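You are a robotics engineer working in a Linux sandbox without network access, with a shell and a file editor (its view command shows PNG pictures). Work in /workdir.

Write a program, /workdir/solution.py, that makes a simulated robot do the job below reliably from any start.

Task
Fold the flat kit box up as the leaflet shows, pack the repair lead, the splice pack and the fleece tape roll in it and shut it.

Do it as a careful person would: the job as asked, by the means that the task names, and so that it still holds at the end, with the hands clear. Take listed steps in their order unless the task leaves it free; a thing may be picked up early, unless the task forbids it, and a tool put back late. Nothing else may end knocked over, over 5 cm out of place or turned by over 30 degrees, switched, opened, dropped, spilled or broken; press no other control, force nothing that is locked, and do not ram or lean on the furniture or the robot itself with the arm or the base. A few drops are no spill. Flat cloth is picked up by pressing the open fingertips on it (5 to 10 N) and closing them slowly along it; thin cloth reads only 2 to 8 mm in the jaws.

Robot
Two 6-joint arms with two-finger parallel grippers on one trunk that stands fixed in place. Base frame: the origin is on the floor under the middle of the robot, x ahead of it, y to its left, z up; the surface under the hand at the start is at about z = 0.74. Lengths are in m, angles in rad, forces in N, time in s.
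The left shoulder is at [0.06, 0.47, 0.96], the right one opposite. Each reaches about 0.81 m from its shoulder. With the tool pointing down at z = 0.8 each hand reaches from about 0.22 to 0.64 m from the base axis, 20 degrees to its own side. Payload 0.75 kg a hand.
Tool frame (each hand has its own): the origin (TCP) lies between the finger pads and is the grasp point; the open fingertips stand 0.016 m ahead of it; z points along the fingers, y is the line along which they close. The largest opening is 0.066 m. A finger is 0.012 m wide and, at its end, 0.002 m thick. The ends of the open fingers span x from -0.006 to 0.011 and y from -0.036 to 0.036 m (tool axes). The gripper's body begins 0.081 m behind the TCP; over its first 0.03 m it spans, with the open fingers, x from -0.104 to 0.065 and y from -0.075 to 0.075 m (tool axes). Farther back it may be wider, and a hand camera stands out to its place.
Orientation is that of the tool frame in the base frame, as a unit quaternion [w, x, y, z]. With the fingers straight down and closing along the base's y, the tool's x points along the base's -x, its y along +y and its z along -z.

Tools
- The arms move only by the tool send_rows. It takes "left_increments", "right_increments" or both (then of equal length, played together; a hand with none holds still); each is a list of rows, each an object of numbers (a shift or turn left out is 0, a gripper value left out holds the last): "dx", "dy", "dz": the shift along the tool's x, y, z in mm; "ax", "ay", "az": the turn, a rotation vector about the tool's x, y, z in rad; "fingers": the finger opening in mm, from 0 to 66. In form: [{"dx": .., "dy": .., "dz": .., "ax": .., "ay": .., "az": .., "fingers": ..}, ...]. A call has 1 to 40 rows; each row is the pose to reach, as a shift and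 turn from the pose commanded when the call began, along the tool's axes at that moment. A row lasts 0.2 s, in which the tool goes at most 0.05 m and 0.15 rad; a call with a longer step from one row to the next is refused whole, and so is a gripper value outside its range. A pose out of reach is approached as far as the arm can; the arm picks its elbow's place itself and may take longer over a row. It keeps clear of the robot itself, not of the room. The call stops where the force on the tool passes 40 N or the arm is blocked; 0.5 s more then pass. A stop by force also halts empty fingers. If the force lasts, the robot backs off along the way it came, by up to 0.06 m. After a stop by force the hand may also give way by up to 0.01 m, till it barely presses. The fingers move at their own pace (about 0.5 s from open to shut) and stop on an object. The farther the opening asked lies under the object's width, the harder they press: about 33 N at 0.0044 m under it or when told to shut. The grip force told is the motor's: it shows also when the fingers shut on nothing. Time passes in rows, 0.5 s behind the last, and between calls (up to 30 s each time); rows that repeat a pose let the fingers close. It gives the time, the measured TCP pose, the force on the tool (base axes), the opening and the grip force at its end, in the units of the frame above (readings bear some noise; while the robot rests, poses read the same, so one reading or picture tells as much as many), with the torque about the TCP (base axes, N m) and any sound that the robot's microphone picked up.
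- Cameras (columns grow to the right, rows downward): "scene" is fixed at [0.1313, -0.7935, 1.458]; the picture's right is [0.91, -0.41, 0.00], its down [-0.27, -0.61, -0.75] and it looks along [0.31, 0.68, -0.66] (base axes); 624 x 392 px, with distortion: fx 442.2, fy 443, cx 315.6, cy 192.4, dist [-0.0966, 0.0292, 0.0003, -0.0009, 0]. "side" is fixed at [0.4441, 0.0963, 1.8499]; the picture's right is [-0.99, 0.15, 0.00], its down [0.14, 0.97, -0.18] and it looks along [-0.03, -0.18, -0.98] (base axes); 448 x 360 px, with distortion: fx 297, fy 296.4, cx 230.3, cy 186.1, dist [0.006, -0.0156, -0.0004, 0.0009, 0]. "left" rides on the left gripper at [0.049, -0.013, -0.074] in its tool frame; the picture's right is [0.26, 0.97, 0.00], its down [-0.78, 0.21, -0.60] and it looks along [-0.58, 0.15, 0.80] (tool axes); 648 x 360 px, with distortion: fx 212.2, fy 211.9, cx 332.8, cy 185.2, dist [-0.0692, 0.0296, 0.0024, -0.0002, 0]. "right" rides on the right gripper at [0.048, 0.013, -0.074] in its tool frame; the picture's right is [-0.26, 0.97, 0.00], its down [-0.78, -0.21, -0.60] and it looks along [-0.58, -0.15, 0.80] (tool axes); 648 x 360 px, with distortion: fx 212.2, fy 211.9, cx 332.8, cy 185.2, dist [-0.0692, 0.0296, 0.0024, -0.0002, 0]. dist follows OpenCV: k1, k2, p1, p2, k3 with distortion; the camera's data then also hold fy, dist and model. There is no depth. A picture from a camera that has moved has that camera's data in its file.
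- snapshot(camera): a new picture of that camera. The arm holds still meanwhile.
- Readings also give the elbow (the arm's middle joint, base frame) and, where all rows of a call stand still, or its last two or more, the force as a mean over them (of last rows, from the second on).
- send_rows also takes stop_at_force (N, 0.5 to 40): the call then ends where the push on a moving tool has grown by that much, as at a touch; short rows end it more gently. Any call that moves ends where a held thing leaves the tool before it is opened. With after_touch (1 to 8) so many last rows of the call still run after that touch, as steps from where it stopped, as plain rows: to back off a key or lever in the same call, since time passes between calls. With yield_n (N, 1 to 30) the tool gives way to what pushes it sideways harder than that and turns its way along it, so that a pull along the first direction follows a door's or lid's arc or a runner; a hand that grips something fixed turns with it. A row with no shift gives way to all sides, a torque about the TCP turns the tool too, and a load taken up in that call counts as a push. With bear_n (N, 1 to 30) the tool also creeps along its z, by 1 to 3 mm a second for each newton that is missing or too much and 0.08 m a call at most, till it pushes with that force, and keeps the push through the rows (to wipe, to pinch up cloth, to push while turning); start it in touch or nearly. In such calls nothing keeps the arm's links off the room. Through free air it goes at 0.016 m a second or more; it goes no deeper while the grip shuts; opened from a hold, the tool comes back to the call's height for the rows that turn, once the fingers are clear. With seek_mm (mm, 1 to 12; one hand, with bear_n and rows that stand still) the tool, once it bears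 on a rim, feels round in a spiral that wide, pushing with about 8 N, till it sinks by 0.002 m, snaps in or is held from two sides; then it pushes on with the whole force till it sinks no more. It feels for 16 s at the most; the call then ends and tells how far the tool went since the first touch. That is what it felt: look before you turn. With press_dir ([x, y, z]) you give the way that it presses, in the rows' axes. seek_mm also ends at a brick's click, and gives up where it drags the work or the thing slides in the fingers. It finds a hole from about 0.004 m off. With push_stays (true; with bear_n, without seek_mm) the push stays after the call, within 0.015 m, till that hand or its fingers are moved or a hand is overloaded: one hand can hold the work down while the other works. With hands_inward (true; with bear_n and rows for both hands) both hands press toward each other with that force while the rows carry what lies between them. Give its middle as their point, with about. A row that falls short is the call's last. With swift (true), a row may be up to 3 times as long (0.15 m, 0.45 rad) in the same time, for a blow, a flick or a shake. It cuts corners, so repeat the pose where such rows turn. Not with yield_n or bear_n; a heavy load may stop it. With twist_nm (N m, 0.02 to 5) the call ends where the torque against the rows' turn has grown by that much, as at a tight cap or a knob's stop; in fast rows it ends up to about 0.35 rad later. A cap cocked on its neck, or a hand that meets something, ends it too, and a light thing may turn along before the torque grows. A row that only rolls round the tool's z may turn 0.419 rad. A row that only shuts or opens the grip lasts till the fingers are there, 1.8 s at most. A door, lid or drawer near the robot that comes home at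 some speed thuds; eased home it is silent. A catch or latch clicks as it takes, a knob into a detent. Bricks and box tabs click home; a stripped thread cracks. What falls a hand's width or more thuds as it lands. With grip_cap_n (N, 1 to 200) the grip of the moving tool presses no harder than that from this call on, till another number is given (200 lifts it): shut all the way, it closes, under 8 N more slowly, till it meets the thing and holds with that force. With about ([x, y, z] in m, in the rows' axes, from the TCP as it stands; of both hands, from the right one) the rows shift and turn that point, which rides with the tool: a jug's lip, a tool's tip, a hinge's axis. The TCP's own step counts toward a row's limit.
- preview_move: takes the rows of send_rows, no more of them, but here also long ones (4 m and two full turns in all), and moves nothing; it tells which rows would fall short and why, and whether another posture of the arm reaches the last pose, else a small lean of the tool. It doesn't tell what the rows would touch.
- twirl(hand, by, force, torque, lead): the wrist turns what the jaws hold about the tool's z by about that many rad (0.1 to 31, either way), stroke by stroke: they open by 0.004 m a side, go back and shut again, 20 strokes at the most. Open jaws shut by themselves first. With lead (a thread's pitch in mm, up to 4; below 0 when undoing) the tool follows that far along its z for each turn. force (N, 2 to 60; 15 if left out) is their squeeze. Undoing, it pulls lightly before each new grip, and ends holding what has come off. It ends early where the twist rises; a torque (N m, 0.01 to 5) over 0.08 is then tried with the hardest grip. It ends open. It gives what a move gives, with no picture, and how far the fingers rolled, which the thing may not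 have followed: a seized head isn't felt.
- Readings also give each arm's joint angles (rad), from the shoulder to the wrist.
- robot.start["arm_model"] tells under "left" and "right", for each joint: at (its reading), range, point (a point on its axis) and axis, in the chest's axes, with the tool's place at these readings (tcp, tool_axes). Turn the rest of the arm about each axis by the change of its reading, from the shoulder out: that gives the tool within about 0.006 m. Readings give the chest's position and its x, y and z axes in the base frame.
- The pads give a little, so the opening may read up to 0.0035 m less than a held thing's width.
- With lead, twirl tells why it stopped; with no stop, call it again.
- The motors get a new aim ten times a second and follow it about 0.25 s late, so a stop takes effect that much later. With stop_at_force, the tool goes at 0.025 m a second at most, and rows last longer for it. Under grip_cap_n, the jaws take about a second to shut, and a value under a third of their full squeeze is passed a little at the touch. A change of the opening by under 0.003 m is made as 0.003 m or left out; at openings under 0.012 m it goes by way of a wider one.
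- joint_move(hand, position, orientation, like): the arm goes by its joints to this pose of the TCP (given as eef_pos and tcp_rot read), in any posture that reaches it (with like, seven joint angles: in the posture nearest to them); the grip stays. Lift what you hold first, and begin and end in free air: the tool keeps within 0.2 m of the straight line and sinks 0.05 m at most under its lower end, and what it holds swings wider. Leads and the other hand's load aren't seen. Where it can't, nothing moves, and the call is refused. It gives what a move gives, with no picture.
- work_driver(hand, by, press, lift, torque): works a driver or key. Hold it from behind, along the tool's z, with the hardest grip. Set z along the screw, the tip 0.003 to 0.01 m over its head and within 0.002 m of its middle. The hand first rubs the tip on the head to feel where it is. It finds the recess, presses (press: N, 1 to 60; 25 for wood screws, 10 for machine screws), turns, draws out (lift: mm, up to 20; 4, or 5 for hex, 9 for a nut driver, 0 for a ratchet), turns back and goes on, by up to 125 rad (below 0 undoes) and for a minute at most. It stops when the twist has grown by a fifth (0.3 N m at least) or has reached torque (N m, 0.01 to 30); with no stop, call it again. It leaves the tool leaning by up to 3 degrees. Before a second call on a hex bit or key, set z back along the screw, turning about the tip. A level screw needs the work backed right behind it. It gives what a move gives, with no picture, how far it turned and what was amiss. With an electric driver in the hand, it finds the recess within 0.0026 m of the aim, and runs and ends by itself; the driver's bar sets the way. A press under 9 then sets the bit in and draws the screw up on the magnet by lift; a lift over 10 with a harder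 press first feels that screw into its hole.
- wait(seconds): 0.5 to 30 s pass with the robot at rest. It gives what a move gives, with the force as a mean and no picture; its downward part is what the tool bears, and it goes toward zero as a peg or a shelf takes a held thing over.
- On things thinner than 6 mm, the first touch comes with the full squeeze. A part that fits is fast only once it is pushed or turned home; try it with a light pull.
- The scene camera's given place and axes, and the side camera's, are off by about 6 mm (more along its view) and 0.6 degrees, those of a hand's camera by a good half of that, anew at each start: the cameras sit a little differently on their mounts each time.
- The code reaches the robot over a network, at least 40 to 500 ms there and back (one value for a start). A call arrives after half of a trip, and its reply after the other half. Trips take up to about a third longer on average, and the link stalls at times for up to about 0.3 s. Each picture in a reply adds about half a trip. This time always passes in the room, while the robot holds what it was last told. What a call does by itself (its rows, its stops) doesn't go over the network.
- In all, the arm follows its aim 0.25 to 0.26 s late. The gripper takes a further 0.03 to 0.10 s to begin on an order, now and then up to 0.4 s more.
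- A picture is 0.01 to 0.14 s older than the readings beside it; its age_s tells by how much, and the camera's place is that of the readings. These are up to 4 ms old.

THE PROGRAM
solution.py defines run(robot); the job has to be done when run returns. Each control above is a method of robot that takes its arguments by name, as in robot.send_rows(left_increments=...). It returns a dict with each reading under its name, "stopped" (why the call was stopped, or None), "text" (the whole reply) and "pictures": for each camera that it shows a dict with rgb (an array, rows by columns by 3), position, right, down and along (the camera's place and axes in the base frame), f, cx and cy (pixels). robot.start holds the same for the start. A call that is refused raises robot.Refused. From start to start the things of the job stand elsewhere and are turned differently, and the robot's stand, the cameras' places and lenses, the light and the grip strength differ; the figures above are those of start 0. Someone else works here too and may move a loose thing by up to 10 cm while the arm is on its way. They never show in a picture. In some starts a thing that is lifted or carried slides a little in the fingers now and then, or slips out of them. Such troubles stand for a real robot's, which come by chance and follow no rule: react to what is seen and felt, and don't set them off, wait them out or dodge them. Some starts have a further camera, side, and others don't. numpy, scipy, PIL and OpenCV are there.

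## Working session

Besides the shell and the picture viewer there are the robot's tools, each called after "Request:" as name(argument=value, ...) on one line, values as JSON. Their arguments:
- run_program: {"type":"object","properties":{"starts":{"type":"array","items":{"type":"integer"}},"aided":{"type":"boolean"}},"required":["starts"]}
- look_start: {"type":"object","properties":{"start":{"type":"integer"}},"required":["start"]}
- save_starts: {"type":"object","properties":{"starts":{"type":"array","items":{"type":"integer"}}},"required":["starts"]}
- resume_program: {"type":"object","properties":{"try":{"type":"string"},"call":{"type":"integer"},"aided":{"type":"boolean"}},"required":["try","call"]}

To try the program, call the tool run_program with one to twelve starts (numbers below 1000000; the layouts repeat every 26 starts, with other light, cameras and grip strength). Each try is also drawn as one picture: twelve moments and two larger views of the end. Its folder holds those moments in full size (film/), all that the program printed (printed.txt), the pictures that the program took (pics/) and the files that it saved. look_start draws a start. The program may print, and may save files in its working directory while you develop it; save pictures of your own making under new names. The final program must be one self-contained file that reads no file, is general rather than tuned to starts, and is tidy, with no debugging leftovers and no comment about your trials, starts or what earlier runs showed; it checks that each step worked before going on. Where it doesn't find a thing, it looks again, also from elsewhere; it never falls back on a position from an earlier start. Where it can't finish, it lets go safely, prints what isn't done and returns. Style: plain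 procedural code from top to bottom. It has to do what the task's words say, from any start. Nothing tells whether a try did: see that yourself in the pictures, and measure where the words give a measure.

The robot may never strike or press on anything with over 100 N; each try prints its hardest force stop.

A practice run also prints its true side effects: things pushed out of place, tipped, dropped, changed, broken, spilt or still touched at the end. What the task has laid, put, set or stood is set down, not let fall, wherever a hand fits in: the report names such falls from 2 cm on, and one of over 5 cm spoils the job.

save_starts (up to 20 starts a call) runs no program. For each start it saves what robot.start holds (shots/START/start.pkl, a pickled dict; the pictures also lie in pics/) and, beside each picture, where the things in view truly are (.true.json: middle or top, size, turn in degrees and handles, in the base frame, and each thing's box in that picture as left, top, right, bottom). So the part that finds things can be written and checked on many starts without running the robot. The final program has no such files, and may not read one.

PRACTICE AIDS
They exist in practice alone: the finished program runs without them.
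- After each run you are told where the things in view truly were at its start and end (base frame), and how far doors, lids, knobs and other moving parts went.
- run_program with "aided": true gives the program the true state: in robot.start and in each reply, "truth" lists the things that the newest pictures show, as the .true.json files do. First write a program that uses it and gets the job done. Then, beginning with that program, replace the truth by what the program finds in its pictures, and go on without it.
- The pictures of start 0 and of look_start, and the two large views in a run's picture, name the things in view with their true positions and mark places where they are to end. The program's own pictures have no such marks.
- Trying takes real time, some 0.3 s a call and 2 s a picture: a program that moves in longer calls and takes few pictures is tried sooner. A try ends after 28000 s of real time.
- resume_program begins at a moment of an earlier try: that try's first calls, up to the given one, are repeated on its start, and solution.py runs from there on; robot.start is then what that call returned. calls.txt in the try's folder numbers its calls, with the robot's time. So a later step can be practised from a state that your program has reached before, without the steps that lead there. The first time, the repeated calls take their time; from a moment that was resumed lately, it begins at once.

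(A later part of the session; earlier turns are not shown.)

```bash
cd /workdir && cat src/fold.py
```

```text
def felt(h):
    return np.array(W['now'][h + '_wrist_force']), np.array(W['now'][h + '_moment']), W['now'][h + '_grasp_force']


def opening(h):
    return W['now'][h + '_grip_width'] * 1e3


def pause(seconds):
    W['now'] = W['robot'].wait(seconds=seconds)
    note_wait()


def end_of(h):
    """-1 for the hand at the box's front, +1 for the hand at its lid."""
    return -1 if h == W['front'] else 1


def other(h):
    return HANDS[h == HANDS[0]]


def rise(hands, height=90):
    routes = {h: [above(W['aim'][h], max(0, height - local(W['aim'][h][0])[2]))] for h in hands}
    follow(routes, 0.04, push={h: np.zeros(3) for h in hands})
    for h in hands:
        learn_lag(h)


def travel(goals, height=110):
    """Lifts the hands, carries them across and lowers them to their goals."""
    routes = {}
    for h, goal in goals.items():
        routes[h] = [above(pose, max(0, height - local(pose[0])[2])) for pose in (W['aim'][h], goal)] + [goal]
    return follow(routes, 0.045, 0.14, push={h: np.zeros(3) for h in goals})


def lookout(h, b=150):
    s = end_of(h)
    return at(0, s * b, 150), tool(0, -s * 15, s * 90), 66


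def parking(h):
    s = end_of(h)
    return at(-20, s * 270, 150), tool(0, 0, s * 90), 66


def look(hands, ranges={}):
    """Refits the box to new pictures; ranges gives the creases that have moved and the angles between which they lie."""
    pics = [snap(h) for h in hands]
    fit_box(pics, (), (20, 12, 7), ranges)
    for name, (low, high) in ranges.items():
        find_fold(pics, name, low, high)
    quality = fit_box(pics, ranges, (6, 4, 3))
    note_fit(quality, ranges)
    return quality


def survey(ranges={}):
    travel({h: lookout(h) for h in HANDS})
    return look(HANDS, ranges)


def station():
    return vec(0.40, -0.02 * SIGN[W['front']], np.round(W['box'][2] / np.pi) * np.pi)


def slide_box(front_rows=(-170, -20), lid_rows=(190, 330), half_width=70):
    start, goal = W['box'].copy(), station()
    spots = {}
    for h in HANDS:
        rows = np.linspace(*(front_rows if h == W['front'] else lid_rows), 8)
        grid = np.array([(x, y, 3) for x in np.linspace(-half_width, half_width, 8) for y in rows]) / 1e3
        off = [np.linalg.norm((placed(box, grid)[:, :2] - [0.38, -0.2 * SIGN[h]]) * [2, 1], axis=1) for box in (start, goal)]
        spots[h] = grid[np.max(off, 0).argmin()]
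    poses = {h: [(placed(box, spots[h]), rz(box[2] - start[2]) @ tool(0, 0, 90 * end_of(h)), 20)
                 for box in np.linspace(start, goal, 8)] for h in HANDS}
    travel({h: above(poses[h][0], 30) for h in HANDS})
    land({h: poses[h][0] for h in HANDS}, (16, 8))
    follow({h: poses[h][:1] for h in HANDS}, push={h: -UP * 9 for h in HANDS})
    follow({h: poses[h][1:] for h in HANDS}, step=0.015)
    rise(HANDS)
    W['box'] = goal


def keep_station():
    for attempt in range(3):
        if np.abs((W['box'] - station()) / [0.012, 0.02, 0.07]).max() < 1:
            return
        slide_box((-40, -20), (240, 260), 10)
        survey()


def press_home(h, normal, within=0.001):
    """Raises the push along a normal until the fingertips have got where they were sent."""
    for attempt in range(3):
        short = -miss_by(h) @ normal
        if short < within:
            return
        q = read_joints(h)
        give = (jacobian(h, q)[:3] @ strain(h, q, normal)) @ normal
        bear(h, W['push'][h] + normal * min(0.9 * short / give, 4))


def sweep(h, name, top, hold=0):
    """Lifts a flap's edge by friction with the inside of one finger, and carries it over to the angle top."""
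    crease, start = CREASES[name], max(W['fold'][name], 0)
    out, length = way(*crease['out'], 0), crease['length']
    R = rv(np.cross(UP, out) * np.radians(6)) @ tool(*crease['tool'])

    def pose(angle, r, lower=0):
        c, s = np.cos(np.radians(angle)), np.sin(np.radians(angle))
        z = max(1.5 + r * s - 1.5 * c - lower, 0) + 5 * abs(R[2, 0])
        return by_finger(at(*crease['place'], z) + out * (r * c + 1.5 * s) / 1e3, R, out, 66)

    def normal(angle):
        return UP * np.cos(np.radians(angle)) - out * np.sin(np.radians(angle))
    bite = min(length * np.sin(np.radians(start * 0.8)), 12)
    first = pose(start, length, bite + 3)
    clear = (first[0] + out * (0.008 + start / 1e4), R, 66)
    travel({h: above(clear, 45)}, 80)
    land({h: clear}, (20, 9))
    if start < 55:
        follow({h: [first]}, step=0.004, push={h: -UP * 3 * (bite < 4)})
        bear(h, W['push'][h] - out * 12)
        note('touch', h)
        follow({h: [pose(t, length, bite) for t in np.arange(start, 55, 6)]}, step=0.008, push={h: UP * 3 - out * 10})
        note('lift %s' % peek(other(h)), h)
    for low, high in ((55, 80), (80, 110), (110, 140), (140, 180)):
        angles = np.linspace(low, min(high, top), 5)[1:]
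        if low < top and start < high:
            follow({h: [pose(t, length - 12) for t in angles]}, step=0.008, push={h: normal(angles.mean()) * 4})
    if top > 55:
        press_home(h, normal(top))
        note('top %s' % peek(other(h)), h)
    if hold:
        pause(hold)
    back = [pose(t, length - 12) for t in np.arange(top - 15, top * 0.6 - 25, -15) if top > 55]
    away = (back or [W['aim'][h]])[-1][0] + out * 0.012
    follow({h: back + [(away, R, 66)]}, push={h: np.zeros(3)})
    rise([h], 70)


def crease_up(h, name, top, enough):
    """Bends a flap far over, so that it springs back to the angle wanted."""
    for attempt in range(6):
        if W['fold'][name] > enough:
            return True
        sweep(h, name, top, 10)
        travel({h: lookout(h, CREASES[name]['view'])})
        look([h], {name: (0, 110)})
    return False


def hold_down(h, a, b, force=18):
    """Presses the card onto the bench with both fingertips, leaning away from the other hand."""
    pose = at(a, b, 5.5), tool(0, -end_of(h) * 30, end_of(h) * 90), 60
    travel({h: above(pose, 60)})
    land({h: pose}, (16, 8))
    bear(h, -UP * force)


def fold_ear(h, s, top=140):
    """Sweeps an ear inward with the tip of the outer finger, low down so that the side wall stays as it is."""
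    e = end_of(h)
    R = tool(0, -e * 35, e * 90)

    def pose(angle, z=13):
        t = np.radians(angle)
        return by_finger(at(s * (103 - 46 * np.sin(t) + 2 * np.cos(t)), e * (102 + 46 * np.cos(t) + 2 * np.sin(t)), z), R, way(s, 0, 0), 66)
    travel({h: pose(-25, 70)}, 80)
    land({h: pose(-25)}, (20, 10))
    follow({h: [pose(k) for k in np.arange(0, top + 1, 10)]}, step=0.01)
    pause(10)
    follow({h: [pose(k) for k in np.arange(top - 20, 40, -20)] + [pose(40), pose(40, 70)]}, step=0.02)
    note('ear %s' % peek(h), h)


def right_side(h, s):
    """Nudges a side wall upright again."""
    e = end_of(h)

    def pose(a, z):
        return by_finger(at(s * a, e * 40, z), tool(0, -e * 30, e * 90), way(s, 0, 0), 66)
    travel({h: pose(126, 70)}, 80)
    land({h: pose(126, 30)}, (15,))
    follow({h: [pose(101, 30), pose(101, 30)]}, step=0.008, push={h: way(-s * 8, 0, 0)})
    note('side %s' % peek(h), h)
    follow({h: [pose(124, 30), pose(124, 70)]}, push={h: np.zeros(3)})


def roll_point(front, bend, r):
    """Where (b, z) the inner wall's outer face lies r mm from its crease, with the front wall and the roll at these angles."""
    t = np.radians([front, front + bend * 0.53, front + bend])
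    return vec(-101.5, 1.5) + vec(-np.cos(t) @ [48, 6.7, r] - 1.5 * np.sin(t[2]), np.sin(t) @ [48, 6.7, r] - 1.5 * np.cos(t[2]))


def pusher(point, lean, width):
    """The pose that puts the tip of the finger toward the lid at (b, z), the hand leaning to the front."""
    return by_finger(at(0, *point), tool(0, lean, 180), way(0, 1, 0), width)


def roll_front(h):
    start = W['fold']['top']
    edge = roll_point(0, start, 45.5)
    travel({h: pusher((edge[0] - 14, 60), 32, 0)}, 90)
    land({h: pusher((edge[0] - 12, 3.5), 32, 0)}, (20, 10))
    for front, bend, lean in [(0, start, 32), (10, start + 4, 35), (22, start + 10, 38), (35, start + 17, 42)]:
        move(h, *pusher(roll_point(front, bend, 45.5) + [1, -10], lean, 0), step=0.008)
        note('roll %s' % peek(other(h)), h)
    for front, bend, force in [(50, 40, 6), (65, 48, 8), (80, 56, 10), (90, 62, 12)]:
        move(h, *pusher(roll_point(front, bend, 34) - [2, 0], 42, 0), step=0.008, push={h: way(0, force, 0)})
        note('roll %s' % peek(other(h)), h)
    for bend, down in [(64, 4), (78, 9), (92, 13), (106, 14), (120, 14), (135, 13), (150, 10), (165, 6), (180, 3)]:
        point = roll_point(91, bend, 34)
        lean = max(np.degrees(np.arctan2(point[1] - 41, point[0] + 103)), -8)
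        t = np.radians(lean)
        width = (point[0] + 103) * np.cos(t) + (point[1] - (41 if lean > -8 else 50)) * np.sin(t)
        p, R, _ = pusher(point, lean, width)
        follow({h: [(p, R, max(0, width - (bend - 64) / 25))]}, step=0.004, push={h: way(0, 12, -down)}, grip_cap_n=200)
        note('roll %d %.0f %s' % (bend, width, peek(other(h))), h)


CREASES = {'near side': dict(place=(-101.5, -50), out=(-1, 0), length=48.4, tool=(0, 28, -90), view=170),
           'far side': dict(place=(101.5, -50), out=(1, 0), length=48.4, tool=(0, 30, -90), view=170),
           'near wing': dict(place=(-97, 250), out=(-1, 0), length=40.3, tool=(0, -28, 90), view=330),
           'far wing': dict(place=(97, 250), out=(1, 0), length=40.3, tool=(0, -28, 90), view=330),
           'flap': dict(place=(0, 342.7), out=(0, 1), length=42, tool=(0, 0, 180), view=330),
           'front': dict(place=(0, -101.5), out=(0, -1), length=100.2, tool=(0, 0, 180), view=220)}
```

```bash
cd /workdir && cat src/cal.py src/trk.py src/dev.py
```

```text
HALF = [(0, -201.7), (38, -201.7), (39.5, -204.7), (71, -204.7), (72.5, -201.7), (96.2, -201.7), (99, -156.2),
        (99, -149.5), (102.5, -149.5), (102.5, -101.5), (104.5, -101.5), (104.5, -157.2), (137.9, -157.2),
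        (147.9, -138.1), (147.9, -98.2), (149.9, -98.2), (149.9, 98.2), (147.9, 98.2), (147.9, 136.1),
        (137.9, 155.5), (104.5, 155.5), (104.5, 101.5), (102.5, 101.5), (102.5, 149.7), (98.5, 149.7), (98.5, 157.7),
        (111.2, 162.9), (122.7, 175.1), (137.3, 200.7), (137.3, 322.4), (98.2, 338.1), (98.2, 343.3), (93, 343.3),
        (80.8, 384.7), (0, 384.7)]
OUTLINE = np.array(HALF + [(-x, y) for x, y in HALF[-2:0:-1]]) / 1e3
HAND_SPREAD = np.r_[0.02, 0.01, 0.01, 0.035, 0.035, 0.035, 0.005, 0.005, 0.003, 0.003, 0.005, [0.004] * 3]
NUDGE_SPREAD = np.r_[[0.0006] * 3, [0.002] * 3]
MOUNT = {'left': (-0.5438, -0.4179, 1.2643), 'right': (-0.4483, -0.5822, 1.7595)}
FINGER_SHAPES = np.array([[[-9.0, 35.0, -4.0], [-1.6, 33.0, 16.0], [8.7, 33.1, 16.1], [12.4, 42.8, -4.0]],
                          [[-7.6, 34.1, -4.0], [-1.7, 32.9, 16.0], [8.5, 32.9, 16.0], [12.7, 41.0, -4.0]]]) / 1e3
FIXED_SPREAD = np.r_[0.006, 0.006, 0.012, [0.01] * 3]


def outline_samples():
    points, normals = [], []
    for a, b in zip(OUTLINE, np.roll(OUTLINE, -1, 0)):
        length = np.linalg.norm(b - a)
        if length < 0.008 or (0.1 < abs(a[0]) < 0.106 and a[0] == b[0]):
            continue
        t = (b - a) / length
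        for s in np.linspace(0.002, length - 0.002, max(2, int(length / 0.005))):
            points.append([*(a + t * s), CARD])
            normals.append([t[1], -t[0], 0])
    return np.array(points), np.array(normals)


def prepare(pic, name, r):
    u, _, vt = np.linalg.svd(np.array([pic['right'], pic['down'], pic['along']], float).T)
    pic = dict(pic, name=name, told=(np.array(pic['position'], float), u @ vt), nudge=np.zeros(6))
    if name in HANDS:
        pic['q'] = read_joints(name, r)
        pic['opening'] = r[name + '_grip_width']
    rgb = cv2.GaussianBlur(pic['rgb'].astype(np.float32), (0, 0), 0.6)
    pic['red'], pic['value'] = rgb[..., 0].copy(), rgb.max(2)
    pic['warm'] = (rgb[..., 0] - rgb[..., 2]) / (rgb[..., 0] + rgb[..., 2] + 30)
    return pic


def bent(h, q, cal):
    load = vec(0, np.sin(q[1] + 0.2) + 0.7 * np.sin(q[1] + q[2]) - 1.3, np.sin(q[1] + q[2]) - 0.9, 0, 0, 0)
    return q + cal[:6] + load * vec(0, cal[6], cal[7], 0, 0, 0)


def mount(h, cal):
    R = rv(MOUNT[h])
    return vec(0.0487, 0.013 * SIGN[h], -0.0742) + R @ cal[-6:-3], R @ rv(cal[-3:])


def camera(pic, cal=None, nudge=None):
    name = pic['name']
    cal = W['cal'][name] if cal is None else cal
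    nudge = pic['nudge'] if nudge is None else nudge
    if name in HANDS:
        (p, R), (c, M) = fk(name, bent(name, pic['q'], cal)), mount(name, cal)
        c, R = p + R @ c, R @ M
    else:
        c, R = pic['told']
        c, R = c + R @ cal[:3], R @ rv(cal[3:])
    return c + nudge[:3], rv(nudge[3:]) @ R


def finger_edges(h, opening):
    points, ahead = [], []
    for shape, side in zip(FINGER_SHAPES, (SIGN[h], -SIGN[h])):
        g = (shape + [0, opening / 2 - 0.033, 0]) * [1, side, 1]
        for a, b, count in zip(g, g[1:], (8, 5, 8)):
            for t in np.linspace(0.17, 0.85, count):
                points.append(a + (b - a) * t)
                ahead.append(unit(b - a) * side)
    return np.array(points), np.array(ahead)


def finger_targets(pic, cal, reach):
    points, ahead = finger_edges(pic['name'], pic['opening'])
    c, R = mount(pic['name'], cal)
    uv = project(pic, (points - c) @ R)
    along = project(pic, (points + ahead * 1e-3 - c) @ R) - uv
    n = along[:, ::-1] * [1, -1] / np.linalg.norm(along, axis=1)[:, None]
    s = np.arange(-reach - 2, reach + 2.01, 0.5)
    value = sample(pic['value'], uv[:, None] + n[:, None] * s[None, :, None])
    ok, shift = peak((value[:, 6:-2] - value[:, 2:-6]) * (value[:, :-8] < 70), s[4:-4], 20)
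    return points[ok], (uv + n * shift[:, None])[ok], n[ok]


def peak(rise, s, least):
    k = np.argmax(rise * (1 - 0.3 * np.abs(s) / s[-1]), 1)
    i = np.arange(len(k))
    ok = (rise[i, k] > least) & (k > 0) & (k < len(s) - 1)
    k = np.clip(k, 1, len(s) - 2)
    a, b, c = rise[i, k - 1], rise[i, k], rise[i, k + 1]
    return ok, s[k] + (s[1] - s[0]) * np.clip(0.5 * (a - c) / np.minimum(a - 2 * b + c, -1e-6), -1, 1)


def placed(box, points):
    return points @ rz(box[2]).T + [box[0], box[1], TABLE]


def find_blank(pics):
    step = 0.005
    X, Y = np.meshgrid(np.arange(-0.1, 1.0, step), np.arange(-0.8, 0.8, step))
    grid = np.stack([X, Y, 0 * X + TABLE], -1)
    votes = np.zeros(X.shape, np.float32)
    for pic in pics:
        c, R = camera(pic)
        q = (grid - c) @ R
        uv = project(pic, q)
        warm, red = sample(pic['warm'], uv), sample(pic['red'], uv)
        votes += in_view(pic, q, uv) * (1.0 * ((warm > 0.1) & (red > 90)) - (warm < -0.12))
    best = (-1e9, None)
    for yaw in np.radians(np.arange(0, 360, 2)):
        shape = np.zeros((181, 181), np.uint8)
        corners = (OUTLINE - [0, 0.09]) @ rz(yaw)[:2, :2].T / step + 90
        cv2.fillPoly(shape, [np.round(corners * 16).astype(np.int32)], 1, shift=4)
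        pattern = 3.0 * shape - 2.0 * cv2.dilate(shape, np.ones((9, 9)))
        score = cv2.matchTemplate(votes, pattern.astype(np.float32), cv2.TM_CCORR) / shape.sum()
        i, j = np.unravel_index(score.argmax(), score.shape)
        if score[i, j] > best[0]:
            best = (score[i, j], vec(X[i + 90, j + 90] + 0.09 * np.sin(yaw), Y[i + 90, j + 90] - 0.09 * np.cos(yaw), yaw))
    return best[1] if best[0] > 0.3 else None


def edge_targets(pic, cam, points, normals, reach):
    c, R = cam
    q = (points - c) @ R
    uv = project(pic, q)
    along = project(pic, (points + np.cross([0, 0, 1e-3], normals) - c) @ R) - uv
    n = along[:, ::-1] * [1, -1] / (np.linalg.norm(along, axis=1)[:, None] + 1e-9)
    n *= np.sign(((project(pic, (points + normals * 1e-3 - c) @ R) - uv) * n).sum(1))[:, None]
    s = np.arange(-reach - 4, reach + 4.01, 0.5)
    line = uv[:, None] + n[:, None] * s[None, :, None]
    warm, red = sample(pic['warm'], line), sample(pic['red'], line)
    drop = (red[:, 6:-10] - red[:, 10:-6]) * (warm[:, :-16] > 0.07) * (warm[:, 16:] < -0.04)
    ok, shift = peak(drop, s[8:-8], 12)
    return ok & in_view(pic, q, uv, 5), uv + n * shift[:, None], n


def linearise(miss, y):
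    r = miss(y)
    return r, np.stack([miss(y + e * 1e-5) - r for e in np.eye(len(y))], 1) * 1e5


def calibrate(pics, reaches):
    names = list(W['cal'])
    spread = np.concatenate([[0.05, 0.05, 0.2]] + [HAND_SPREAD if n in HANDS else FIXED_SPREAD for n in names]
                            + [NUDGE_SPREAD * (1 if p['name'] in HANDS else 0.01) for p in pics])
    ends = 3 + np.cumsum([0] + [len(W['cal'][n]) for n in names])
    x = np.concatenate([W['box']] + [W['cal'][n] for n in names] + [p['nudge'] for p in pics])
    mean = np.r_[x[:3], np.zeros(len(x) - 3)]
    points, normals = outline_samples()
    for reach in reaches:
        A, b, misses = np.diag(spread ** -2.0), (mean - x) / spread ** 2, []
        for i, pic in enumerate(pics):
            k = names.index(pic['name'])
            own = np.r_[0:3, ends[k]:ends[k + 1], ends[-1] + 6 * i + np.arange(6)]
            y = x[own]
            span = reach if pic['name'] in HANDS else max(3, reach / 3)
            ok, target, n = edge_targets(pic, camera(pic, y[3:-6], y[-6:]), placed(y, points), normals @ rz(y[2]).T, span)
            if pic['name'] in HANDS:
                tips, tip_target, tip_n = finger_targets(pic, y[3:-6], min(reach, 16))

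            def miss(y):
                c, R = camera(pic, y[3:-6], y[-6:])
                r = ((project(pic, (placed(y, points[ok]) - c) @ R) - target[ok]) * n[ok]).sum(1)
                if pic['name'] in HANDS:
                    c, R = mount(pic['name'], y[3:-6])
                    r = np.r_[r, ((project(pic, (tips - c) @ R) - tip_target) * tip_n).sum(1)]
                return r
            if ok.sum() < 20:
                continue
            r, J = linearise(miss, y)
            w = 1 / (1 + (r / max(0.6, span / 5)) ** 2) / max(1.5, span / 2) ** 2
            A[np.ix_(own, own)] += J.T @ (J * w[:, None])
            b[own] -= J.T @ (w * r)
            misses.append((pic['name'], int(ok.sum()), round(float(np.median(np.abs(r))), 2)))
        x = x + np.linalg.solve(A, b)
    W['box'] = x[:3]
    W['cal'] = {n: x[ends[k]:ends[k + 1]] for k, n in enumerate(names)}
    for pic, nudge in zip(pics, x[ends[-1]:].reshape(-1, 6)):
        pic['nudge'] = nudge
    return misses


def both(half):
    return half + [(-a, b) for a, b in half[::-1]]


# Each panel of the blank, in mm: the panel it hangs on, its crease's distance from the floor's middle,
# the way it lies from that crease, and its outline.
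PANELS = {
    'floor': (None, 0, (0, 0), both([(101.5, -101.5), (101.5, 101.5)])),
    'front': ('floor', 101.5, (0, -1), both([(102.5, -101.5), (102.5, -149.5)])),
    'top': ('front', 149.5, (0, -1), both([(99, -149.5), (99, -156.2)])),
    'inner': ('top', 156.2, (0, -1), both([(99, -156.2), (96.2, -201.7), (72.5, -201.7), (71, -204.7), (39.5, -204.7), (38, -201.7)])),
    'back': ('floor', 101.5, (0, 1), both([(102.5, 101.5), (102.5, 149.7)])),
    'lid': ('back', 149.7, (0, 1), both([(98.3, 149.7), (98.3, 342.7)])),
    'flap': ('lid', 342.7, (0, 1), both([(93, 342.7), (80.8, 384.7)]))}
for side, s in (('near', -1), ('far', 1)):
    PANELS[side + ' side'] = ('floor', 101.5, (s, 0), np.array([(101.5, -98.2), (149.9, -98.2), (149.9, 98.2), (101.5, 98.2)]) * [s, 1])
    PANELS[side + ' front ear'] = (side + ' side', 98.2, (0, -1), np.array(
        [(104.5, -98.2), (104.5, -157.2), (137.9, -157.2), (147.9, -138.1), (147.9, -98.2)]) * [s, 1])
    PANELS[side + ' back ear'] = (side + ' side', 98.2, (0, 1), np.array(
        [(104.5, 98.2), (104.5, 155.5), (137.9, 155.5), (147.9, 136.1), (147.9, 98.2)]) * [s, 1])
    PANELS[side + ' wing'] = ('lid', 97, (s, 0), np.array(
        [(97, 157.7), (98.5, 157.7), (111.2, 162.9), (122.7, 175.1), (137.3, 200.7), (137.3, 322.4), (97, 338.5)]) * [s, 1])
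NAMES = list(PANELS)
SLOT = np.array([(38, -96.8), (73, -96.8), (73, -92.8), (38, -92.8)])


def panel_samples():
    """Points along the panels' edges, their outward normals and their panels; and a map of the flat blank's panels."""
    points, normals, owners, chart = [], [], [], np.full((1300, 700), -1, np.int16)
    shapes = [(k, np.array(PANELS[name][3], float), 1) for k, name in enumerate(NAMES)]
    for k, corners, solid in shapes + [(0, SLOT * [s, 1], -1) for s in (1, -1)]:
        cv2.fillPoly(chart, [np.round(corners * 2 + [350, 450]).astype(np.int32)], k if solid > 0 else -1)
        turning = solid * np.sign(cv2.contourArea(corners.astype(np.float32), True))
        for a, b in zip(corners, np.roll(corners, -1, 0)):
            length = np.linalg.norm(b - a)
            t = (b - a) / length
            for s in np.linspace(3, length - 3, max(2, int(length / 6))) if length > 10 else ():
                points.append([*(a + t * s), 0])
                normals.append(vec(t[1], -t[0], 0) * turning)
                owners.append(k)
    return np.array(points), np.array(normals), np.array(owners), chart


EDGE_POINTS, EDGE_NORMALS, EDGE_OWNERS, CHART = panel_samples()


def frames(state):
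    """For each panel the turn and shift that take its flat mid-plane (mm) to its place in the room (m)."""
    turns, shifts = [rz(state[2]) * [W['far'], 1, 1] / 1e3], [vec(state[0], state[1], TABLE + CARD / 2)]
    for name, angle in zip(NAMES[1:], state[3:]):
        parent, distance, out = PANELS[name][:3]
        out, k = vec(*out, 0), NAMES.index(parent)
        R = (np.eye(3) + (np.cos(angle) - 1) * (np.outer(out, out) + np.outer(UP, UP))
             + np.sin(angle) * (np.outer(UP, out) - np.outer(out, UP)))
        shifts.append(shifts[k] + turns[k] @ (out - R @ out) * distance)
        turns.append(turns[k] @ R)
    return np.array(turns), np.array(shifts)


def box_state():
    return np.r_[W['box'], np.radians([W['fold'][name] for name in NAMES[1:]])]


def in_room(state, points, owners):
    turns, shifts = frames(state)
    return np.einsum('nij,nj->ni', turns[owners], points) + shifts[owners]


def first_hit(state, eye, targets):
    """Which panel a ray from the eye to each target meets first (-1: none), and at what share of the way."""
    turns, shifts = frames(state)
    start = np.einsum('kji,kj->ki', turns, eye - shifts) * 1e6
    ray = np.einsum('kji,nj->nki', turns, targets - eye) * 1e6
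    share = -start[:, 2] / np.where(np.abs(ray[..., 2]) < 1e-9, 1e-9, ray[..., 2])
    spot = np.clip((start[:, :2] + ray[..., :2] * share[..., None]) * 2 + [350.5, 450.5], 0, [699, 1299]).astype(int)
    share = np.where((CHART[spot[..., 1], spot[..., 0]] == np.arange(len(NAMES))) & (share > 0), share, np.inf)
    return np.where(np.isfinite(share.min(1)), share.argmin(1), -1), share.min(1)


def visible_edges(pic, state):
    """The edge points that the picture should show, their pixels and normals, and whether card lies behind them."""
    c, R = camera(pic)
    middle = in_room(state, EDGE_POINTS, EDGE_OWNERS)
    ahead = in_room(state, EDGE_POINTS + np.cross(UP, EDGE_NORMALS), EDGE_OWNERS) - middle
    across = np.cross(ahead, middle - c)
    across /= np.linalg.norm(across, axis=1)[:, None] + 1e-12
    flat = np.einsum('nji,nj->ni', frames(state)[0][EDGE_OWNERS], across) * 1e3
    facing = (flat * EDGE_NORMALS).sum(1)
    across, flat = across * np.sign(facing)[:, None], flat * np.sign(facing)[:, None]
    points = EDGE_POINTS + np.outer(np.sign(flat[:, 2]), UP) * 1.5
    rim = in_room(state, points, EDGE_OWNERS)
    q = (rim - c) @ R
    uv = project(pic, q)
    along = project(pic, (rim + ahead - c) @ R) - uv
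    n = along[:, ::-1] * [1, -1] / (np.linalg.norm(along, axis=1)[:, None] + 1e-9)
    n *= np.sign(((project(pic, (rim + across * 1e-3 - c) @ R) - uv) * n).sum(1))[:, None]
    behind, share = first_hit(state, c, middle + across * 0.0025)
    seen = in_view(pic, q, uv, 5) & (first_hit(state, c, middle)[1] > 0.985) & (share > 1.08)
    return points[seen], EDGE_OWNERS[seen], uv[seen], n[seen], behind[seen] >= 0


def edge_strength(pic, uv, n, on_card, reach):
    """How much the picture looks like the card's edge at each step along the normals."""
    s = np.arange(-reach - 4, reach + 4.01, 0.5)
    line = uv[:, None] + n[:, None] * s[None, :, None]
    warm, shade = sample(pic['warm'], line), np.log(sample(pic['red'], line) + 20)
    card = np.maximum(warm[:, :-16], warm[:, 4:-12]) > 0.07
    against_bench = (warm[:, 6:-10] - warm[:, 10:-6]) * (np.minimum(warm[:, 12:-4], warm[:, 16:]) < 0.04) * (sample(pic['value'], line)[:, 16:] > 45)
    against_card = 0.5 * np.abs(shade[:, 6:-10] - shade[:, 10:-6]) * (warm[:, 16:] > 0.07)
    return np.where(on_card[:, None], against_card, against_bench) * card, s[8:-8]


def family(names):
    """The numbers of these panels and of all that hang on them."""
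    members = []
    for k, name in enumerate(NAMES):
        if name in names or (k and NAMES.index(PANELS[name][0]) in members):
            members.append(k)
    return members


def fit_box(pics, loose=(), reaches=(14, 9, 5, 3), unknown=(), drift=1.0):
    """Fits the box's place and its creases' angles to the edges in the pictures; loose creases may have moved far."""
    state = mean = box_state()
    spread = np.r_[0.01 * drift, 0.01 * drift, 0.05 * drift, [0.3 if name in loose else 0.01 for name in NAMES[1:]]]
    for reach in reaches:
        A, b, found, wanted = np.diag(spread ** -2.0), (mean - state) / spread ** 2, 0, 1
        for pic in pics:
            points, owners, uv, n, on_card = visible_edges(pic, state)
            if len(points) < 10:
                continue
            ok, shift = peak(*edge_strength(pic, uv, n, on_card, reach), 0.07)
            ok &= ~np.isin(owners, family(unknown))
            if ok.sum() < 10:
                continue
            c, R = camera(pic)
            target = (uv + n * shift[:, None])[ok]
            r, J = linearise(lambda y: ((project(pic, (in_room(y, points[ok], owners[ok]) - c) @ R) - target) * n[ok]).sum(1), state)
            w = np.where(on_card[ok], 0.3, 1) / (1 + (r / max(1, reach / 4)) ** 2) / max(2, reach / 2) ** 2
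            A, b = A + J.T @ (J * w[:, None]), b - J.T @ (w * r)
            found, wanted = found + (np.abs(r) < 2).sum(), wanted + len(points)
        state = state + np.linalg.solve(A, b)
    W['box'], W['fold'] = state[:3], dict(zip(NAMES[1:], np.degrees(state[3:])))
    return found / wanted


def find_fold(pics, name, low, high):
    """Sets a crease to the angle at which its panel's edges agree best with the pictures."""
    angles, scores = np.arange(low, high + 1, 2.0), []
    for W['fold'][name] in angles:
        scores.append(0)
        for pic in pics:
            points, owners, uv, n, on_card = visible_edges(pic, box_state())
            own = np.isin(owners, family([name]))
            if own.any():
                strength = edge_strength(pic, uv[own], n[own], on_card[own], 2)[0].max(1)
                scores[-1] += (np.minimum(strength, 0.2) - 0.03).sum()
    W['fold'][name] = angles[np.argmax(scores)]
    return max(scores)
SHORT={'inner wall':'in','wall top':'top','front wall':'fw','back wall':'bw','lid':'lid','lid flap':'flap'}
def slim(r):
    return {k: v for k, v in r.items() if k not in ('pictures', 'arm_model')}
def note_move(r, options):
    W['calls']=W.get('calls',0)+1
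    LOG.append(('move', dict(W['cmd']), slim(r), options, W['calls']))
    extra = [l for l in r['text'].split('\n') if not l.startswith(('left_', 'right_', 'clock', 'chest', 'left joints', 'right joints','stops so far'))]
    if (extra or r['stopped']) and 'left the tool' not in r['text']: print('  call', W['calls'], ' '.join(extra).replace('(the readings are from after the stop)','').replace('; the commanded pose is now the measured one','').replace('the force on the tool passed its limit','force')[:200])
def note_snap(name, r):
    W['calls']=W.get('calls',0)+1
    if 'truth' in r: W.setdefault('truth',{}).update({t['name'].replace('flat kit box ', ''): dict(t,call=W['calls']) for t in r['truth']})
    LOG.append(('snap', name, r['pictures'][name], slim(W['now']), r.get('truth'), W['calls'], W.get('tag'), state()))
def state():
    return pickle.loads(pickle.dumps({k:v for k,v in W.items() if k not in ('robot','now','pics')}))
def angles(fresh=0):
    T=W.get('truth',{}); out=[]
    for n,t in T.items():
        if 'now' in t and t['call']>=fresh and abs(t['now'])>0.9:
            w=n.split(); k=SHORT.get(n) or ('N' if (w[0]=='right')==(W['far']<0) else 'F')+''.join(x[0] for x in w[1:])
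            out.append('%s=%.0f'%(k,t['now']))
    b=T.get('flat kit box')
    return ' '.join(sorted(out))+(' |%d %d %d %d t%d'%(*(np.array(b['centre'])*1e3).round(),b['yaw'],b['tilt']) if b else '')
def show(tag,*hands,cams=('side',)):
    W['tag']=tag; c=W['calls']+1
    for n in cams: snap(n)
    print(tag,'#%d'%W['calls'],*['%s%s%s w%.0f'%(h[0],local(tip(h)[0]).round(0),(way(1,0,0)@np.array(W['now'][h+'_wrist_force']),way(0,1,0)@np.array(W['now'][h+'_wrist_force']),W['now'][h+'_wrist_force'][2])*np.ones(3)//1,W['now'][h+'_grip_width']*1e3) for h in hands],angles(c))
def save():
    pickle.dump(LOG, open('log.pkl', 'wb'))
def run(robot):
    try:
        begin(robot); W['calls']=0; LOG.append(('start',robot.start)); main()
    finally: save()
def start_up():
    robot=W['robot']
    pics=[prepare(p,n,robot.start) for n,p in robot.start['pictures'].items()]
    W['box']=find_blank(pics); calibrate(pics,(30,25,20,12,8,5,4,3,3))
    W['aim']={h:(*tip(h),66) for h in HANDS}
    for x,y,z,yaw,lx,ly in [(0.36,0.2,0.92,1.5,0,0),(0.46,0.16,0.88,2.2,0.2,0.3),(0.36,0.16,0.86,0.6,-0.3,0.1),(0.40,0.2,0.90,1.5,0.5,0.3),(0.40,0.16,0.85,1.5,-0.5,0.0)]:
        follow({h:[(vec(x,-SIGN[h]*y,z),rz(SIGN[h]*yaw)@ry(-ly)@rx(SIGN[h]*lx)@np.diag([-1.,1,-1]),66)] for h in HANDS},0.04,0.13)
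        for h in HANDS: learn_lag(h)
        pics+=[snap(h) for h in HANDS]
    calibrate(pics,(20,12,8,5,4,3,3,3)); W['aim']={h:(*tip(h),66) for h in HANDS}
    print('box',W['box']*1e3)
    W['front'],W['back']=take_sides()
    return take_sides()
def retrack(h,reaches=(14,8,4,3)):
    pic=snap(h); pts,nr=outline_samples()
    for reach in reaches:
        y=W['box']; ok,tg,n=edge_targets(pic,camera(pic),placed(y,pts),nr@rz(y[2]).T,reach); cc,RR=camera(pic)
        r,J=linearise(lambda y:((project(pic,(placed(y,pts[ok])-cc)@RR)-tg[ok])*n[ok]).sum(1),y); w=1/(1+r**2)
        W['box']=y-np.linalg.solve(J.T@(J*w[:,None])+np.diag([1e3,1e3,1e2]),J.T@(w*r))
def peek(h, only=None):
    c=W['calls']+1; W['tag']=''; snap(h)
    s=angles(c).split(' |')[0].split()
    return ' '.join(x for x in s if x.split('=')[0] in W.get('watch',[x.split('=')[0]]))
TN={'inner':'inner wall','top':'wall top','front':'front wall','back':'back wall','lid':'lid','flap':'lid flap'}
def tname(n):
    if n in TN: return TN[n]
    w=n.split(); return ('right ' if (w[0]=='near')==(W['far']<0) else 'left ')+' '.join(w[1:]).replace('wing','lid wing')
def true_fold(n):
    t=W.get('truth',{}).get(tname(n)); return '%.0f%s'%(t['now'],'' if t['call']>W['calls']-3 else '?') if t else '-'
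def note_wait(): W['calls']+=1
def note(tag,h): print('  %s #%d w%.1f g%.0f F%.0f'%(tag,W['calls'],opening(h),felt(h)[2],np.linalg.norm(felt(h)[0])))
def note_fit(q,names):
    b=W.get('truth',{}).get('flat kit box')
    print('fit #%d q%.2f'%(W['calls'],q),'%.0f %.0f %.1f'%(*W['box'][:2]*1e3,np.degrees(W['box'][2])),'d%.0f %.0f %.1f'%(*(W['box'][:2]-b['centre'][:2])*1e3,(np.degrees(W['box'][2])-b['yaw']+180)%360-180) if b else '',*['%s %.0f/%s'%(''.join(x[:2] for x in n.split()),W['fold'][n],true_fold(n)) for n in names])
    LOG.append(('state',W['calls'],state()))
def resume(run, call):
    for e in pickle.load(open('/workdir/runs/%s/log.pkl'%run,'rb')):
        if e[0]=='snap' and e[5]==call: W.update(e[7]); W['now']=e[3]
        if e[0]=='state' and e[1]==call: W.update(e[2])
    assert W['calls']==call
    return W['front'],W['back']
```

```bash
cd /workdir && sed -n 75,243p src/fold_old.py; cat src/e16.py src/e15.py src/e14.py
```

```text
        grid = np.array([(x, y, 3) for x in np.linspace(-half_width, half_width, 8) for y in rows]) / 1e3
        off = [np.linalg.norm((placed(box, grid)[:, :2] - [0.38, -0.2 * SIGN[h]]) * [2, 1], axis=1) for box in (start, goal)]
        spots[h] = grid[np.max(off, 0).argmin()]
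    poses = {h: [(placed(box, spots[h]), rz(box[2] - start[2]) @ tool(0, 0, 90 * end_of(h)), 20)
                 for box in np.linspace(start, goal, 8)] for h in HANDS}
    travel({h: above(poses[h][0], 30) for h in HANDS})
    land({h: poses[h][0] for h in HANDS}, (16, 8))
    follow({h: poses[h][:1] for h in HANDS}, push={h: -UP * 9 for h in HANDS})
    follow({h: poses[h][1:] for h in HANDS}, step=0.015)
    rise(HANDS)
    W['box'] = goal


def keep_station():
    for attempt in range(3):
        if np.abs((W['box'] - station()) / [0.012, 0.02, 0.07]).max() < 1:
            return
        slide_box((-40, -20), (240, 260), 10)
        survey()


def jaws(crease, tilt, width, inset=1.5):
    """The pose with one fingertip on the card just behind a crease, and the other toward its flap, raised by tilt degrees."""
    out, upright = way(*crease['out'], 0), tool(*crease['tool'])
    R = rv(np.cross(out, UP) * np.radians(tilt)) @ upright
    return by_finger(at(*crease['place'], 3 + 5 * abs(upright[2, 0])) - out * inset / 1e3, R, -out, width)


def open_out(h, crease, tilt):
    wide = crease['length'] + 9
    follow({h: [jaws(crease, tilt * 0.9, (opening(h) + wide) / 2), jaws(crease, tilt * 0.7, wide), jaws(crease, -1, wide)]},
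           push={h: -UP * 7})


def prise(h, crease, tilt=36):
    """Clamps a flat flap between its edge and a fingertip that bears on the card behind its crease, and rocks it up."""
    inset = 7
    span = crease['length'] + inset
    land({h: above(jaws(crease, -3.5, span + 8, inset), 0.5)})
    follow({h: [above(jaws(crease, -3.5, w, inset), 0.5) for w in np.linspace(span + 8, span - 0.5, 3)]})
    bear(h, -UP * 20)
    route = [jaws(crease, t, span - 2, inset - 1) for t in (-3, -3, -3, -2.5, -2, -1.5, -1)]
    route += [jaws(crease, t, span - 4 - t / 12, inset - 3) for t in np.linspace(2, tilt, 8)]
    done = follow({h: [(p, R, span - 18) for p, R, _ in route]}, grip_cap_n=16)
    held = done and felt(h)[2] > 5
    note('prise', h)
    open_out(h, crease, tilt)
    return held


def squeeze(h, crease, cap):
    while opening(h) > 5:
        width = max(opening(h) - 6, 0)
        if not follow({h: [(*jaws(crease, -2, width + 1)[:2], width)] * 2}, grip_cap_n=cap) or opening(h) > width + 2:
            break
    return opening(h)


def rock(h, crease, cap, tilt=48):
    """With a fingertip in the crease, closes on the raised flap and bends it further. Gives the opening that held it."""
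    bear(h, -UP * 13)
    width = squeeze(h, crease, cap)
    done = follow({h: [(*jaws(crease, t, width - max(t, 0) / 10)[:2], max(0, width - 22)) for t in (-2, -2, *np.linspace(-2, tilt, 10))]})
    held = opening(h) if done and felt(h)[2] > 5 and opening(h) > 1 else 0
    if 0 < held < 6:
        pause(25)
    note('rock %.1f' % width, h)
    open_out(h, crease, tilt)
    return held


def crease_up(h, name, enough=70):
    """Bends a flap that lies on the bench far over, so that it springs back to nearly upright."""
    crease = CREASES[name]
    for attempt in range(12):
        if W['fold'][name] > enough:
            return True
        keep_station()
        if np.linalg.norm(W['aim'][other(h)][0] - parking(other(h))[0]) > 0.05:
            travel({other(h): parking(other(h))})
        travel({h: above(jaws(crease, -3, crease['length'] + 15), 60)}, 90)
        if W['fold'][name] < 11 or enough < 30:
            raised = prise(h, crease, crease.get('tilt', 36))
        else:
            raised = land({h: jaws(crease, -2, crease['length'] + 9, 2.5)})
        for cap in (20, 30, 30, 30, 30, 30) if raised and enough > 30 else ():
            if rock(h, crease, cap) < 6:
                break
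        rise([h], 70)
        travel({h: lookout(h, crease['view'])})
        look([h], {name: (0, 90)})
    return False


def hold_down(h, a, b, force=18):
    """Presses the card onto the bench with both fingertips, leaning away from the other hand."""
    pose = at(a, b, 5.5), tool(0, -end_of(h) * 30, end_of(h) * 90), 60
    travel({h: above(pose, 60)})
    land({h: pose}, (16, 8))
    bear(h, -UP * force)


def fold_ear(h, s, top=140):
    """Sweeps an ear inward with the tip of the outer finger, low down so that the side wall stays as it is."""
    e = end_of(h)
    R = tool(0, -e * 35, e * 90)

    def pose(angle, z=13):
        t = np.radians(angle)
        return by_finger(at(s * (103 - 46 * np.sin(t) + 2 * np.cos(t)), e * (102 + 46 * np.cos(t) + 2 * np.sin(t)), z), R, way(s, 0, 0), 66)
    travel({h: pose(-25, 70)}, 80)
    land({h: pose(-25)}, (20, 10))
    follow({h: [pose(k) for k in np.arange(0, top + 1, 10)]}, step=0.01)
    pause(10)
    follow({h: [pose(k) for k in np.arange(top - 20, 40, -20)] + [pose(40), pose(40, 70)]}, step=0.02)
    note('ear %s' % peek(h), h)


def right_side(h, s):
    """Nudges a side wall upright again."""
    e = end_of(h)

    def pose(a, z):
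        return by_finger(at(s * a, e * 40, z), tool(0, -e * 30, e * 90), way(s, 0, 0), 66)
    travel({h: pose(126, 70)}, 80)
    land({h: pose(126, 30)}, (15,))
    follow({h: [pose(101, 30), pose(101, 30)]}, step=0.008, push={h: way(-s * 8, 0, 0)})
    note('side %s' % peek(h), h)
    follow({h: [pose(124, 30), pose(124, 70)]}, push={h: np.zeros(3)})


def roll_point(front, bend, r):
    """Where (b, z) the inner wall's outer face lies r mm from its crease, with the front wall and the roll at these angles."""
    t = np.radians([front, front + bend * 0.53, front + bend])
    return vec(-101.5, 1.5) + vec(-np.cos(t) @ [48, 6.7, r] - 1.5 * np.sin(t[2]), np.sin(t) @ [48, 6.7, r] - 1.5 * np.cos(t[2]))


def pusher(point, lean, width):
    """The pose that puts the tip of the finger toward the lid at (b, z), the hand leaning to the front."""
    return by_finger(at(0, *point), tool(0, lean, 180), way(0, 1, 0), width)


def roll_front(h):
    start = W['fold']['top']
    edge = roll_point(0, start, 45.5)
    travel({h: pusher((edge[0] - 14, 60), 32, 0)}, 90)
    land({h: pusher((edge[0] - 12, 3.5), 32, 0)}, (20, 10))
    for front, bend, lean in [(0, start, 32), (10, start + 4, 35), (22, start + 10, 38), (35, start + 17, 42)]:
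        move(h, *pusher(roll_point(front, bend, 45.5) + [1, -10], lean, 0), step=0.008)
        note('roll %s' % peek(other(h)), h)
    for front, bend, force in [(50, 40, 6), (65, 48, 8), (80, 56, 10), (90, 62, 12)]:
        move(h, *pusher(roll_point(front, bend, 34) - [2, 0], 42, 0), step=0.008, push={h: way(0, force, 0)})
        note('roll %s' % peek(other(h)), h)
    for bend, down in [(64, 4), (78, 9), (92, 13), (106, 14), (120, 14), (135, 13), (150, 10), (165, 6), (180, 3)]:
        point = roll_point(91, bend, 34)
        lean = max(np.degrees(np.arctan2(point[1] - 41, point[0] + 103)), -8)
        t = np.radians(lean)
        width = (point[0] + 103) * np.cos(t) + (point[1] - (41 if lean > -8 else 50)) * np.sin(t)
        p, R, _ = pusher(point, lean, width)
        follow({h: [(p, R, max(0, width - (bend - 64) / 25))]}, step=0.004, push={h: way(0, 12, -down)}, grip_cap_n=200)
        note('roll %d %.0f %s' % (bend, width, peek(other(h))), h)


CREASES = {'near side': dict(place=(-101.5, -50), out=(-1, 0), length=48.4, tool=(0, 0, -90), view=150),
           'far side': dict(place=(101.5, -80), out=(1, 0), length=48.4, tool=(0, 12, -90), view=150),
           'near wing': dict(place=(-97, 270), out=(-1, 0), length=40.3, tool=(0, 0, 90), view=330),
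           'far wing': dict(place=(97, 295), out=(1, 0), length=40.3, tool=(0, 0, 90), view=330),
           'flap': dict(place=(0, 342.7), out=(0, 1), length=42, tool=(0, 0, 180), view=330),
           'top': dict(place=(0, -149.5), out=(0, -1), length=52.2, tool=(0, 0, 180), view=180, tilt=46)}
def trial(h,N,lam,beta,b,steps=(2,4,6,8,10),wait=0):
    out=way(1,0,0); R=rv(np.cross(UP,out)*np.radians(beta))@tool(0,lam,-90); c=5*abs(R[2,0])
    pose=lambda x,z: by_finger(at(101.5+x,b,z+c),R,out,66)
    travel({h:pose(58,30)},30); land({h:pose(58,0)},(16,8))
    follow({h:[pose(48.4,0)]},step=0.004,push={h:-UP*3})
    bear(h,-UP*3-out*N)
    f=lambda: local(tip(h)[0]+tip(h)[1][:,1]*np.sign(tip(h)[1][:,1]@out)*opening(h)/2e3)
    z0=f()[2]; s='N%d l%d b%d x%.1f z%.1f:'%(N,lam,beta,f()[0],z0-c)
    for z in steps:
        follow({h:[pose(48.4,z)]},push={h:-out*N+UP*z*0.3})
        peek(other(h)); t=W['truth'][tname('far side')]['now']
        s+=' %.1f/%.1f(%.0f)'%(f()[2]-z0,48.4*np.sin(np.radians(t)),f()[0])
        if t>11.5 or f()[2]-z0-48.4*np.sin(np.radians(t))>4: break
    if t>3:
        pause(5); peek(other(h)); t=W['truth'][tname('far side')]['now']; s+=' w %.1f/%.1f'%(f()[2]-z0,48.4*np.sin(np.radians(t)))
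    print(s)
    follow({h:[pose(58,8),pose(58,30)]},push={h:np.zeros(3)})
def main():
    F,L=resume('033_start0',62)
    for a in [(12,30,6,-50),(7,30,6,-50),(17,30,6,-50),(12,14,6,-70),(7,14,6,-70),(12,30,16,-60),(12,30,6,-50)]:
        trial(F,*a)
        travel({F:lookout(F,170)}); look([F])
def main():
    F,L=resume('029_start0',35)
    W['watch']=['Ns','Fs','Nfe','Ffe','Nbe','Fbe']
    travel({F:parking(F)})
    hold_down(L,0,-15,20)
    for n in ('near side','far side'): print(n,crease_up(F,n,150,83))
    fold_ear(F,-1); fold_ear(F,1)
    rise(HANDS)
    survey({'near front ear':(0,120),'far front ear':(0,120),'near side':(50,100),'far side':(50,100)})
    show('end',cams=('side','scene'))
def main():
    F,L=resume('031_start0',231)
    print(crease_up(F,'top',11))
    survey({'top':(0,60)})
    W['watch']=['Ns','Fs','Nfe','Ffe','in','top','fw']
    travel({F:parking(F)})
    hold_down(L,0,10,20)
    roll_front(F)
    move(F,W['aim'][F][0],None,30,push={F:np.zeros(3)})
    note('open %s'%peek(L),F)
    rise(HANDS)
    survey()
    show('end',cams=('side','scene'))
```

View /workdir/start0/pics/000_scene.png

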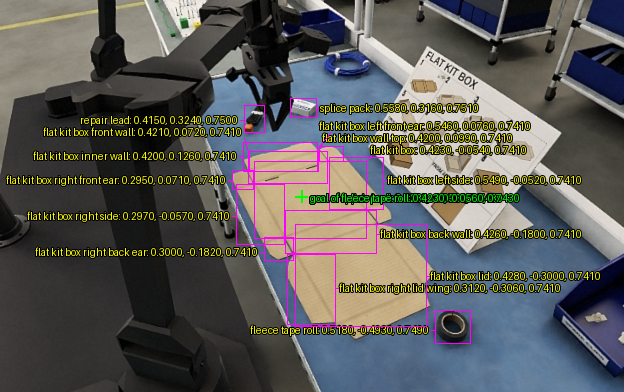

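```bash
cd /workdir && grep -n "bear_n\|press_dir\|yield_n\|push_stays" src/*.py | cut -c1-220; cat an_f.py; cat sheet.py; cat runs/034_start0/printed.txt | tail -30
```

```text
import sys
for f in ('geo','cal','mot'): exec(open('src/%s.py'%f).read())
np.set_printoptions(precision=1)
L=pickle.load(open(sys.argv[1]+'/log.pkl','rb')); h=sys.argv[2]; lo,hi=map(int,sys.argv[3].split('-'))
for e in L:
    if e[0]=='snap' and e[5]>=lo: W.update(e[7]); break
for e in L:
    if e[0]=='move' and lo<=e[4]<=hi:
        cmd,r=e[1],e[2]; W['now']=r
        q=read_joints(h,r); qc=ik(h,*cmd[h]); p,R=tip(h); w=r[h+'_grip_width']
        loc=lambda v: local(p+v/1e3)-local(p)
        print(e[4],'f',local(p+R[:,1]*w/2),local(p-R[:,1]*w/2),'tilt %.1f'%np.degrees(np.arcsin(R[2,1])),'dq',((q-qc)*1e3).round(0),'F',loc(np.array(r[h+'_wrist_force'])).round(0),'M',(loc(np.array(r[h+'_moment']))*10).round(0),'w%.1f g%.0f'%(w*1e3,r[h+'_grasp_force']),'STOP'*bool(r['stopped']))
import sys,pickle,cv2,numpy as np
# usage: sheet.py run [camera filter] [first call] [last call] -> v/a.jpg
L=pickle.load(open(sys.argv[1]+'/log.pkl','rb'))
cams=sys.argv[2].split(',') if len(sys.argv)>2 else None
calls=[int(x) for x in sys.argv[3].split(',')] if len(sys.argv)>3 and ',' in sys.argv[3] else None
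lo,hi=(int(x) for x in sys.argv[3].split('-')) if len(sys.argv)>3 and '-' in sys.argv[3] else (0,9999)
cols=int(sys.argv[4]) if len(sys.argv)>4 else 2
ims=[]
for e in L:
    if e[0]=='snap' and (not cams or cams==['all'] or e[1] in cams) and lo<=e[5]<=hi and (not calls or e[5] in calls):
        im=np.ascontiguousarray(e[2]['rgb'][...,::-1]); c=np.zeros((392,648,3),np.uint8); c[:im.shape[0],:im.shape[1]]=im
        cv2.putText(c,'%d %s %s'%(e[5],e[1],e[6]),(4,385),0,0.6,(0,255,255),2); ims.append(c)
while len(ims)%cols: ims.append(ims[0]*0)
S=np.vstack([np.hstack(ims[i:i+cols]) for i in range(0,len(ims),cols)])
if S.shape[1]>1500: S=cv2.resize(S,None,fx=1500/S.shape[1],fy=1500/S.shape[1],interpolation=cv2.INTER_AREA)
cv2.imwrite('v/a.jpg',S); print(S.shape)
N12 l30 b6 x149.7 z0.2: -0.5/0.0(147) 0.8/0.1(147) 0.2/0.3(146) 1.4/1.1(146) 2.1/2.3(146)
fit #81 q0.56 403 13 180.7 d10 3 -0.3
N7 l30 b6 x149.9 z0.7: -0.2/0.8(148) -0.5/0.8(148) 0.5/1.0(148) 0.2/1.5(147) 1.7/3.3(147) w 4.4/4.7
fit #102 q0.55 400 13 180.9 d8 2 -0.1
N17 l30 b6 x148.8 z0.0: 1.1/0.3(148) 0.3/0.3(147) 1.0/0.3(146) 0.6/0.8(145) 1.1/1.4(145)
fit #121 q0.54 397 14 181.7 d9 2 -0.3
N12 l14 b6 x149.3 z0.4: -0.7/1.3(147) 1.7/3.8(147) 4.7/4.9(147) 3.9/5.1(147) 3.9/5.4(147) w 5.0/7.2
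fit #142 q0.57 397 15 182.1 d10 3 0.1
N7 l14 b6 x152.0 z0.3: 0.8/1.6(149) 0.8/1.9(148) 1.9/2.4(148) 1.9/2.8(148) 3.9/4.4(148) w 6.1/6.1
fit #163 q0.57 396 15 182.0 d9 3 0.0
N12 l30 b16 x150.5 z0.8: 0.3/0.3(149) -0.1/0.3(148) -0.7/0.5(147) 1.2/2.4(147) 2.1/2.0(147)
fit #182 q0.51 393 16 182.6 d8 3 -0.4
N12 l30 b6 x160.1 z0.9: -0.1/1.0(154) -0.7/1.0(151) -0.2/0.9(150) 0.1/0.4(147) -0.8/0.3(143)
fit #201 q0.56 387 13 182.9 d9 2 -0.1
```

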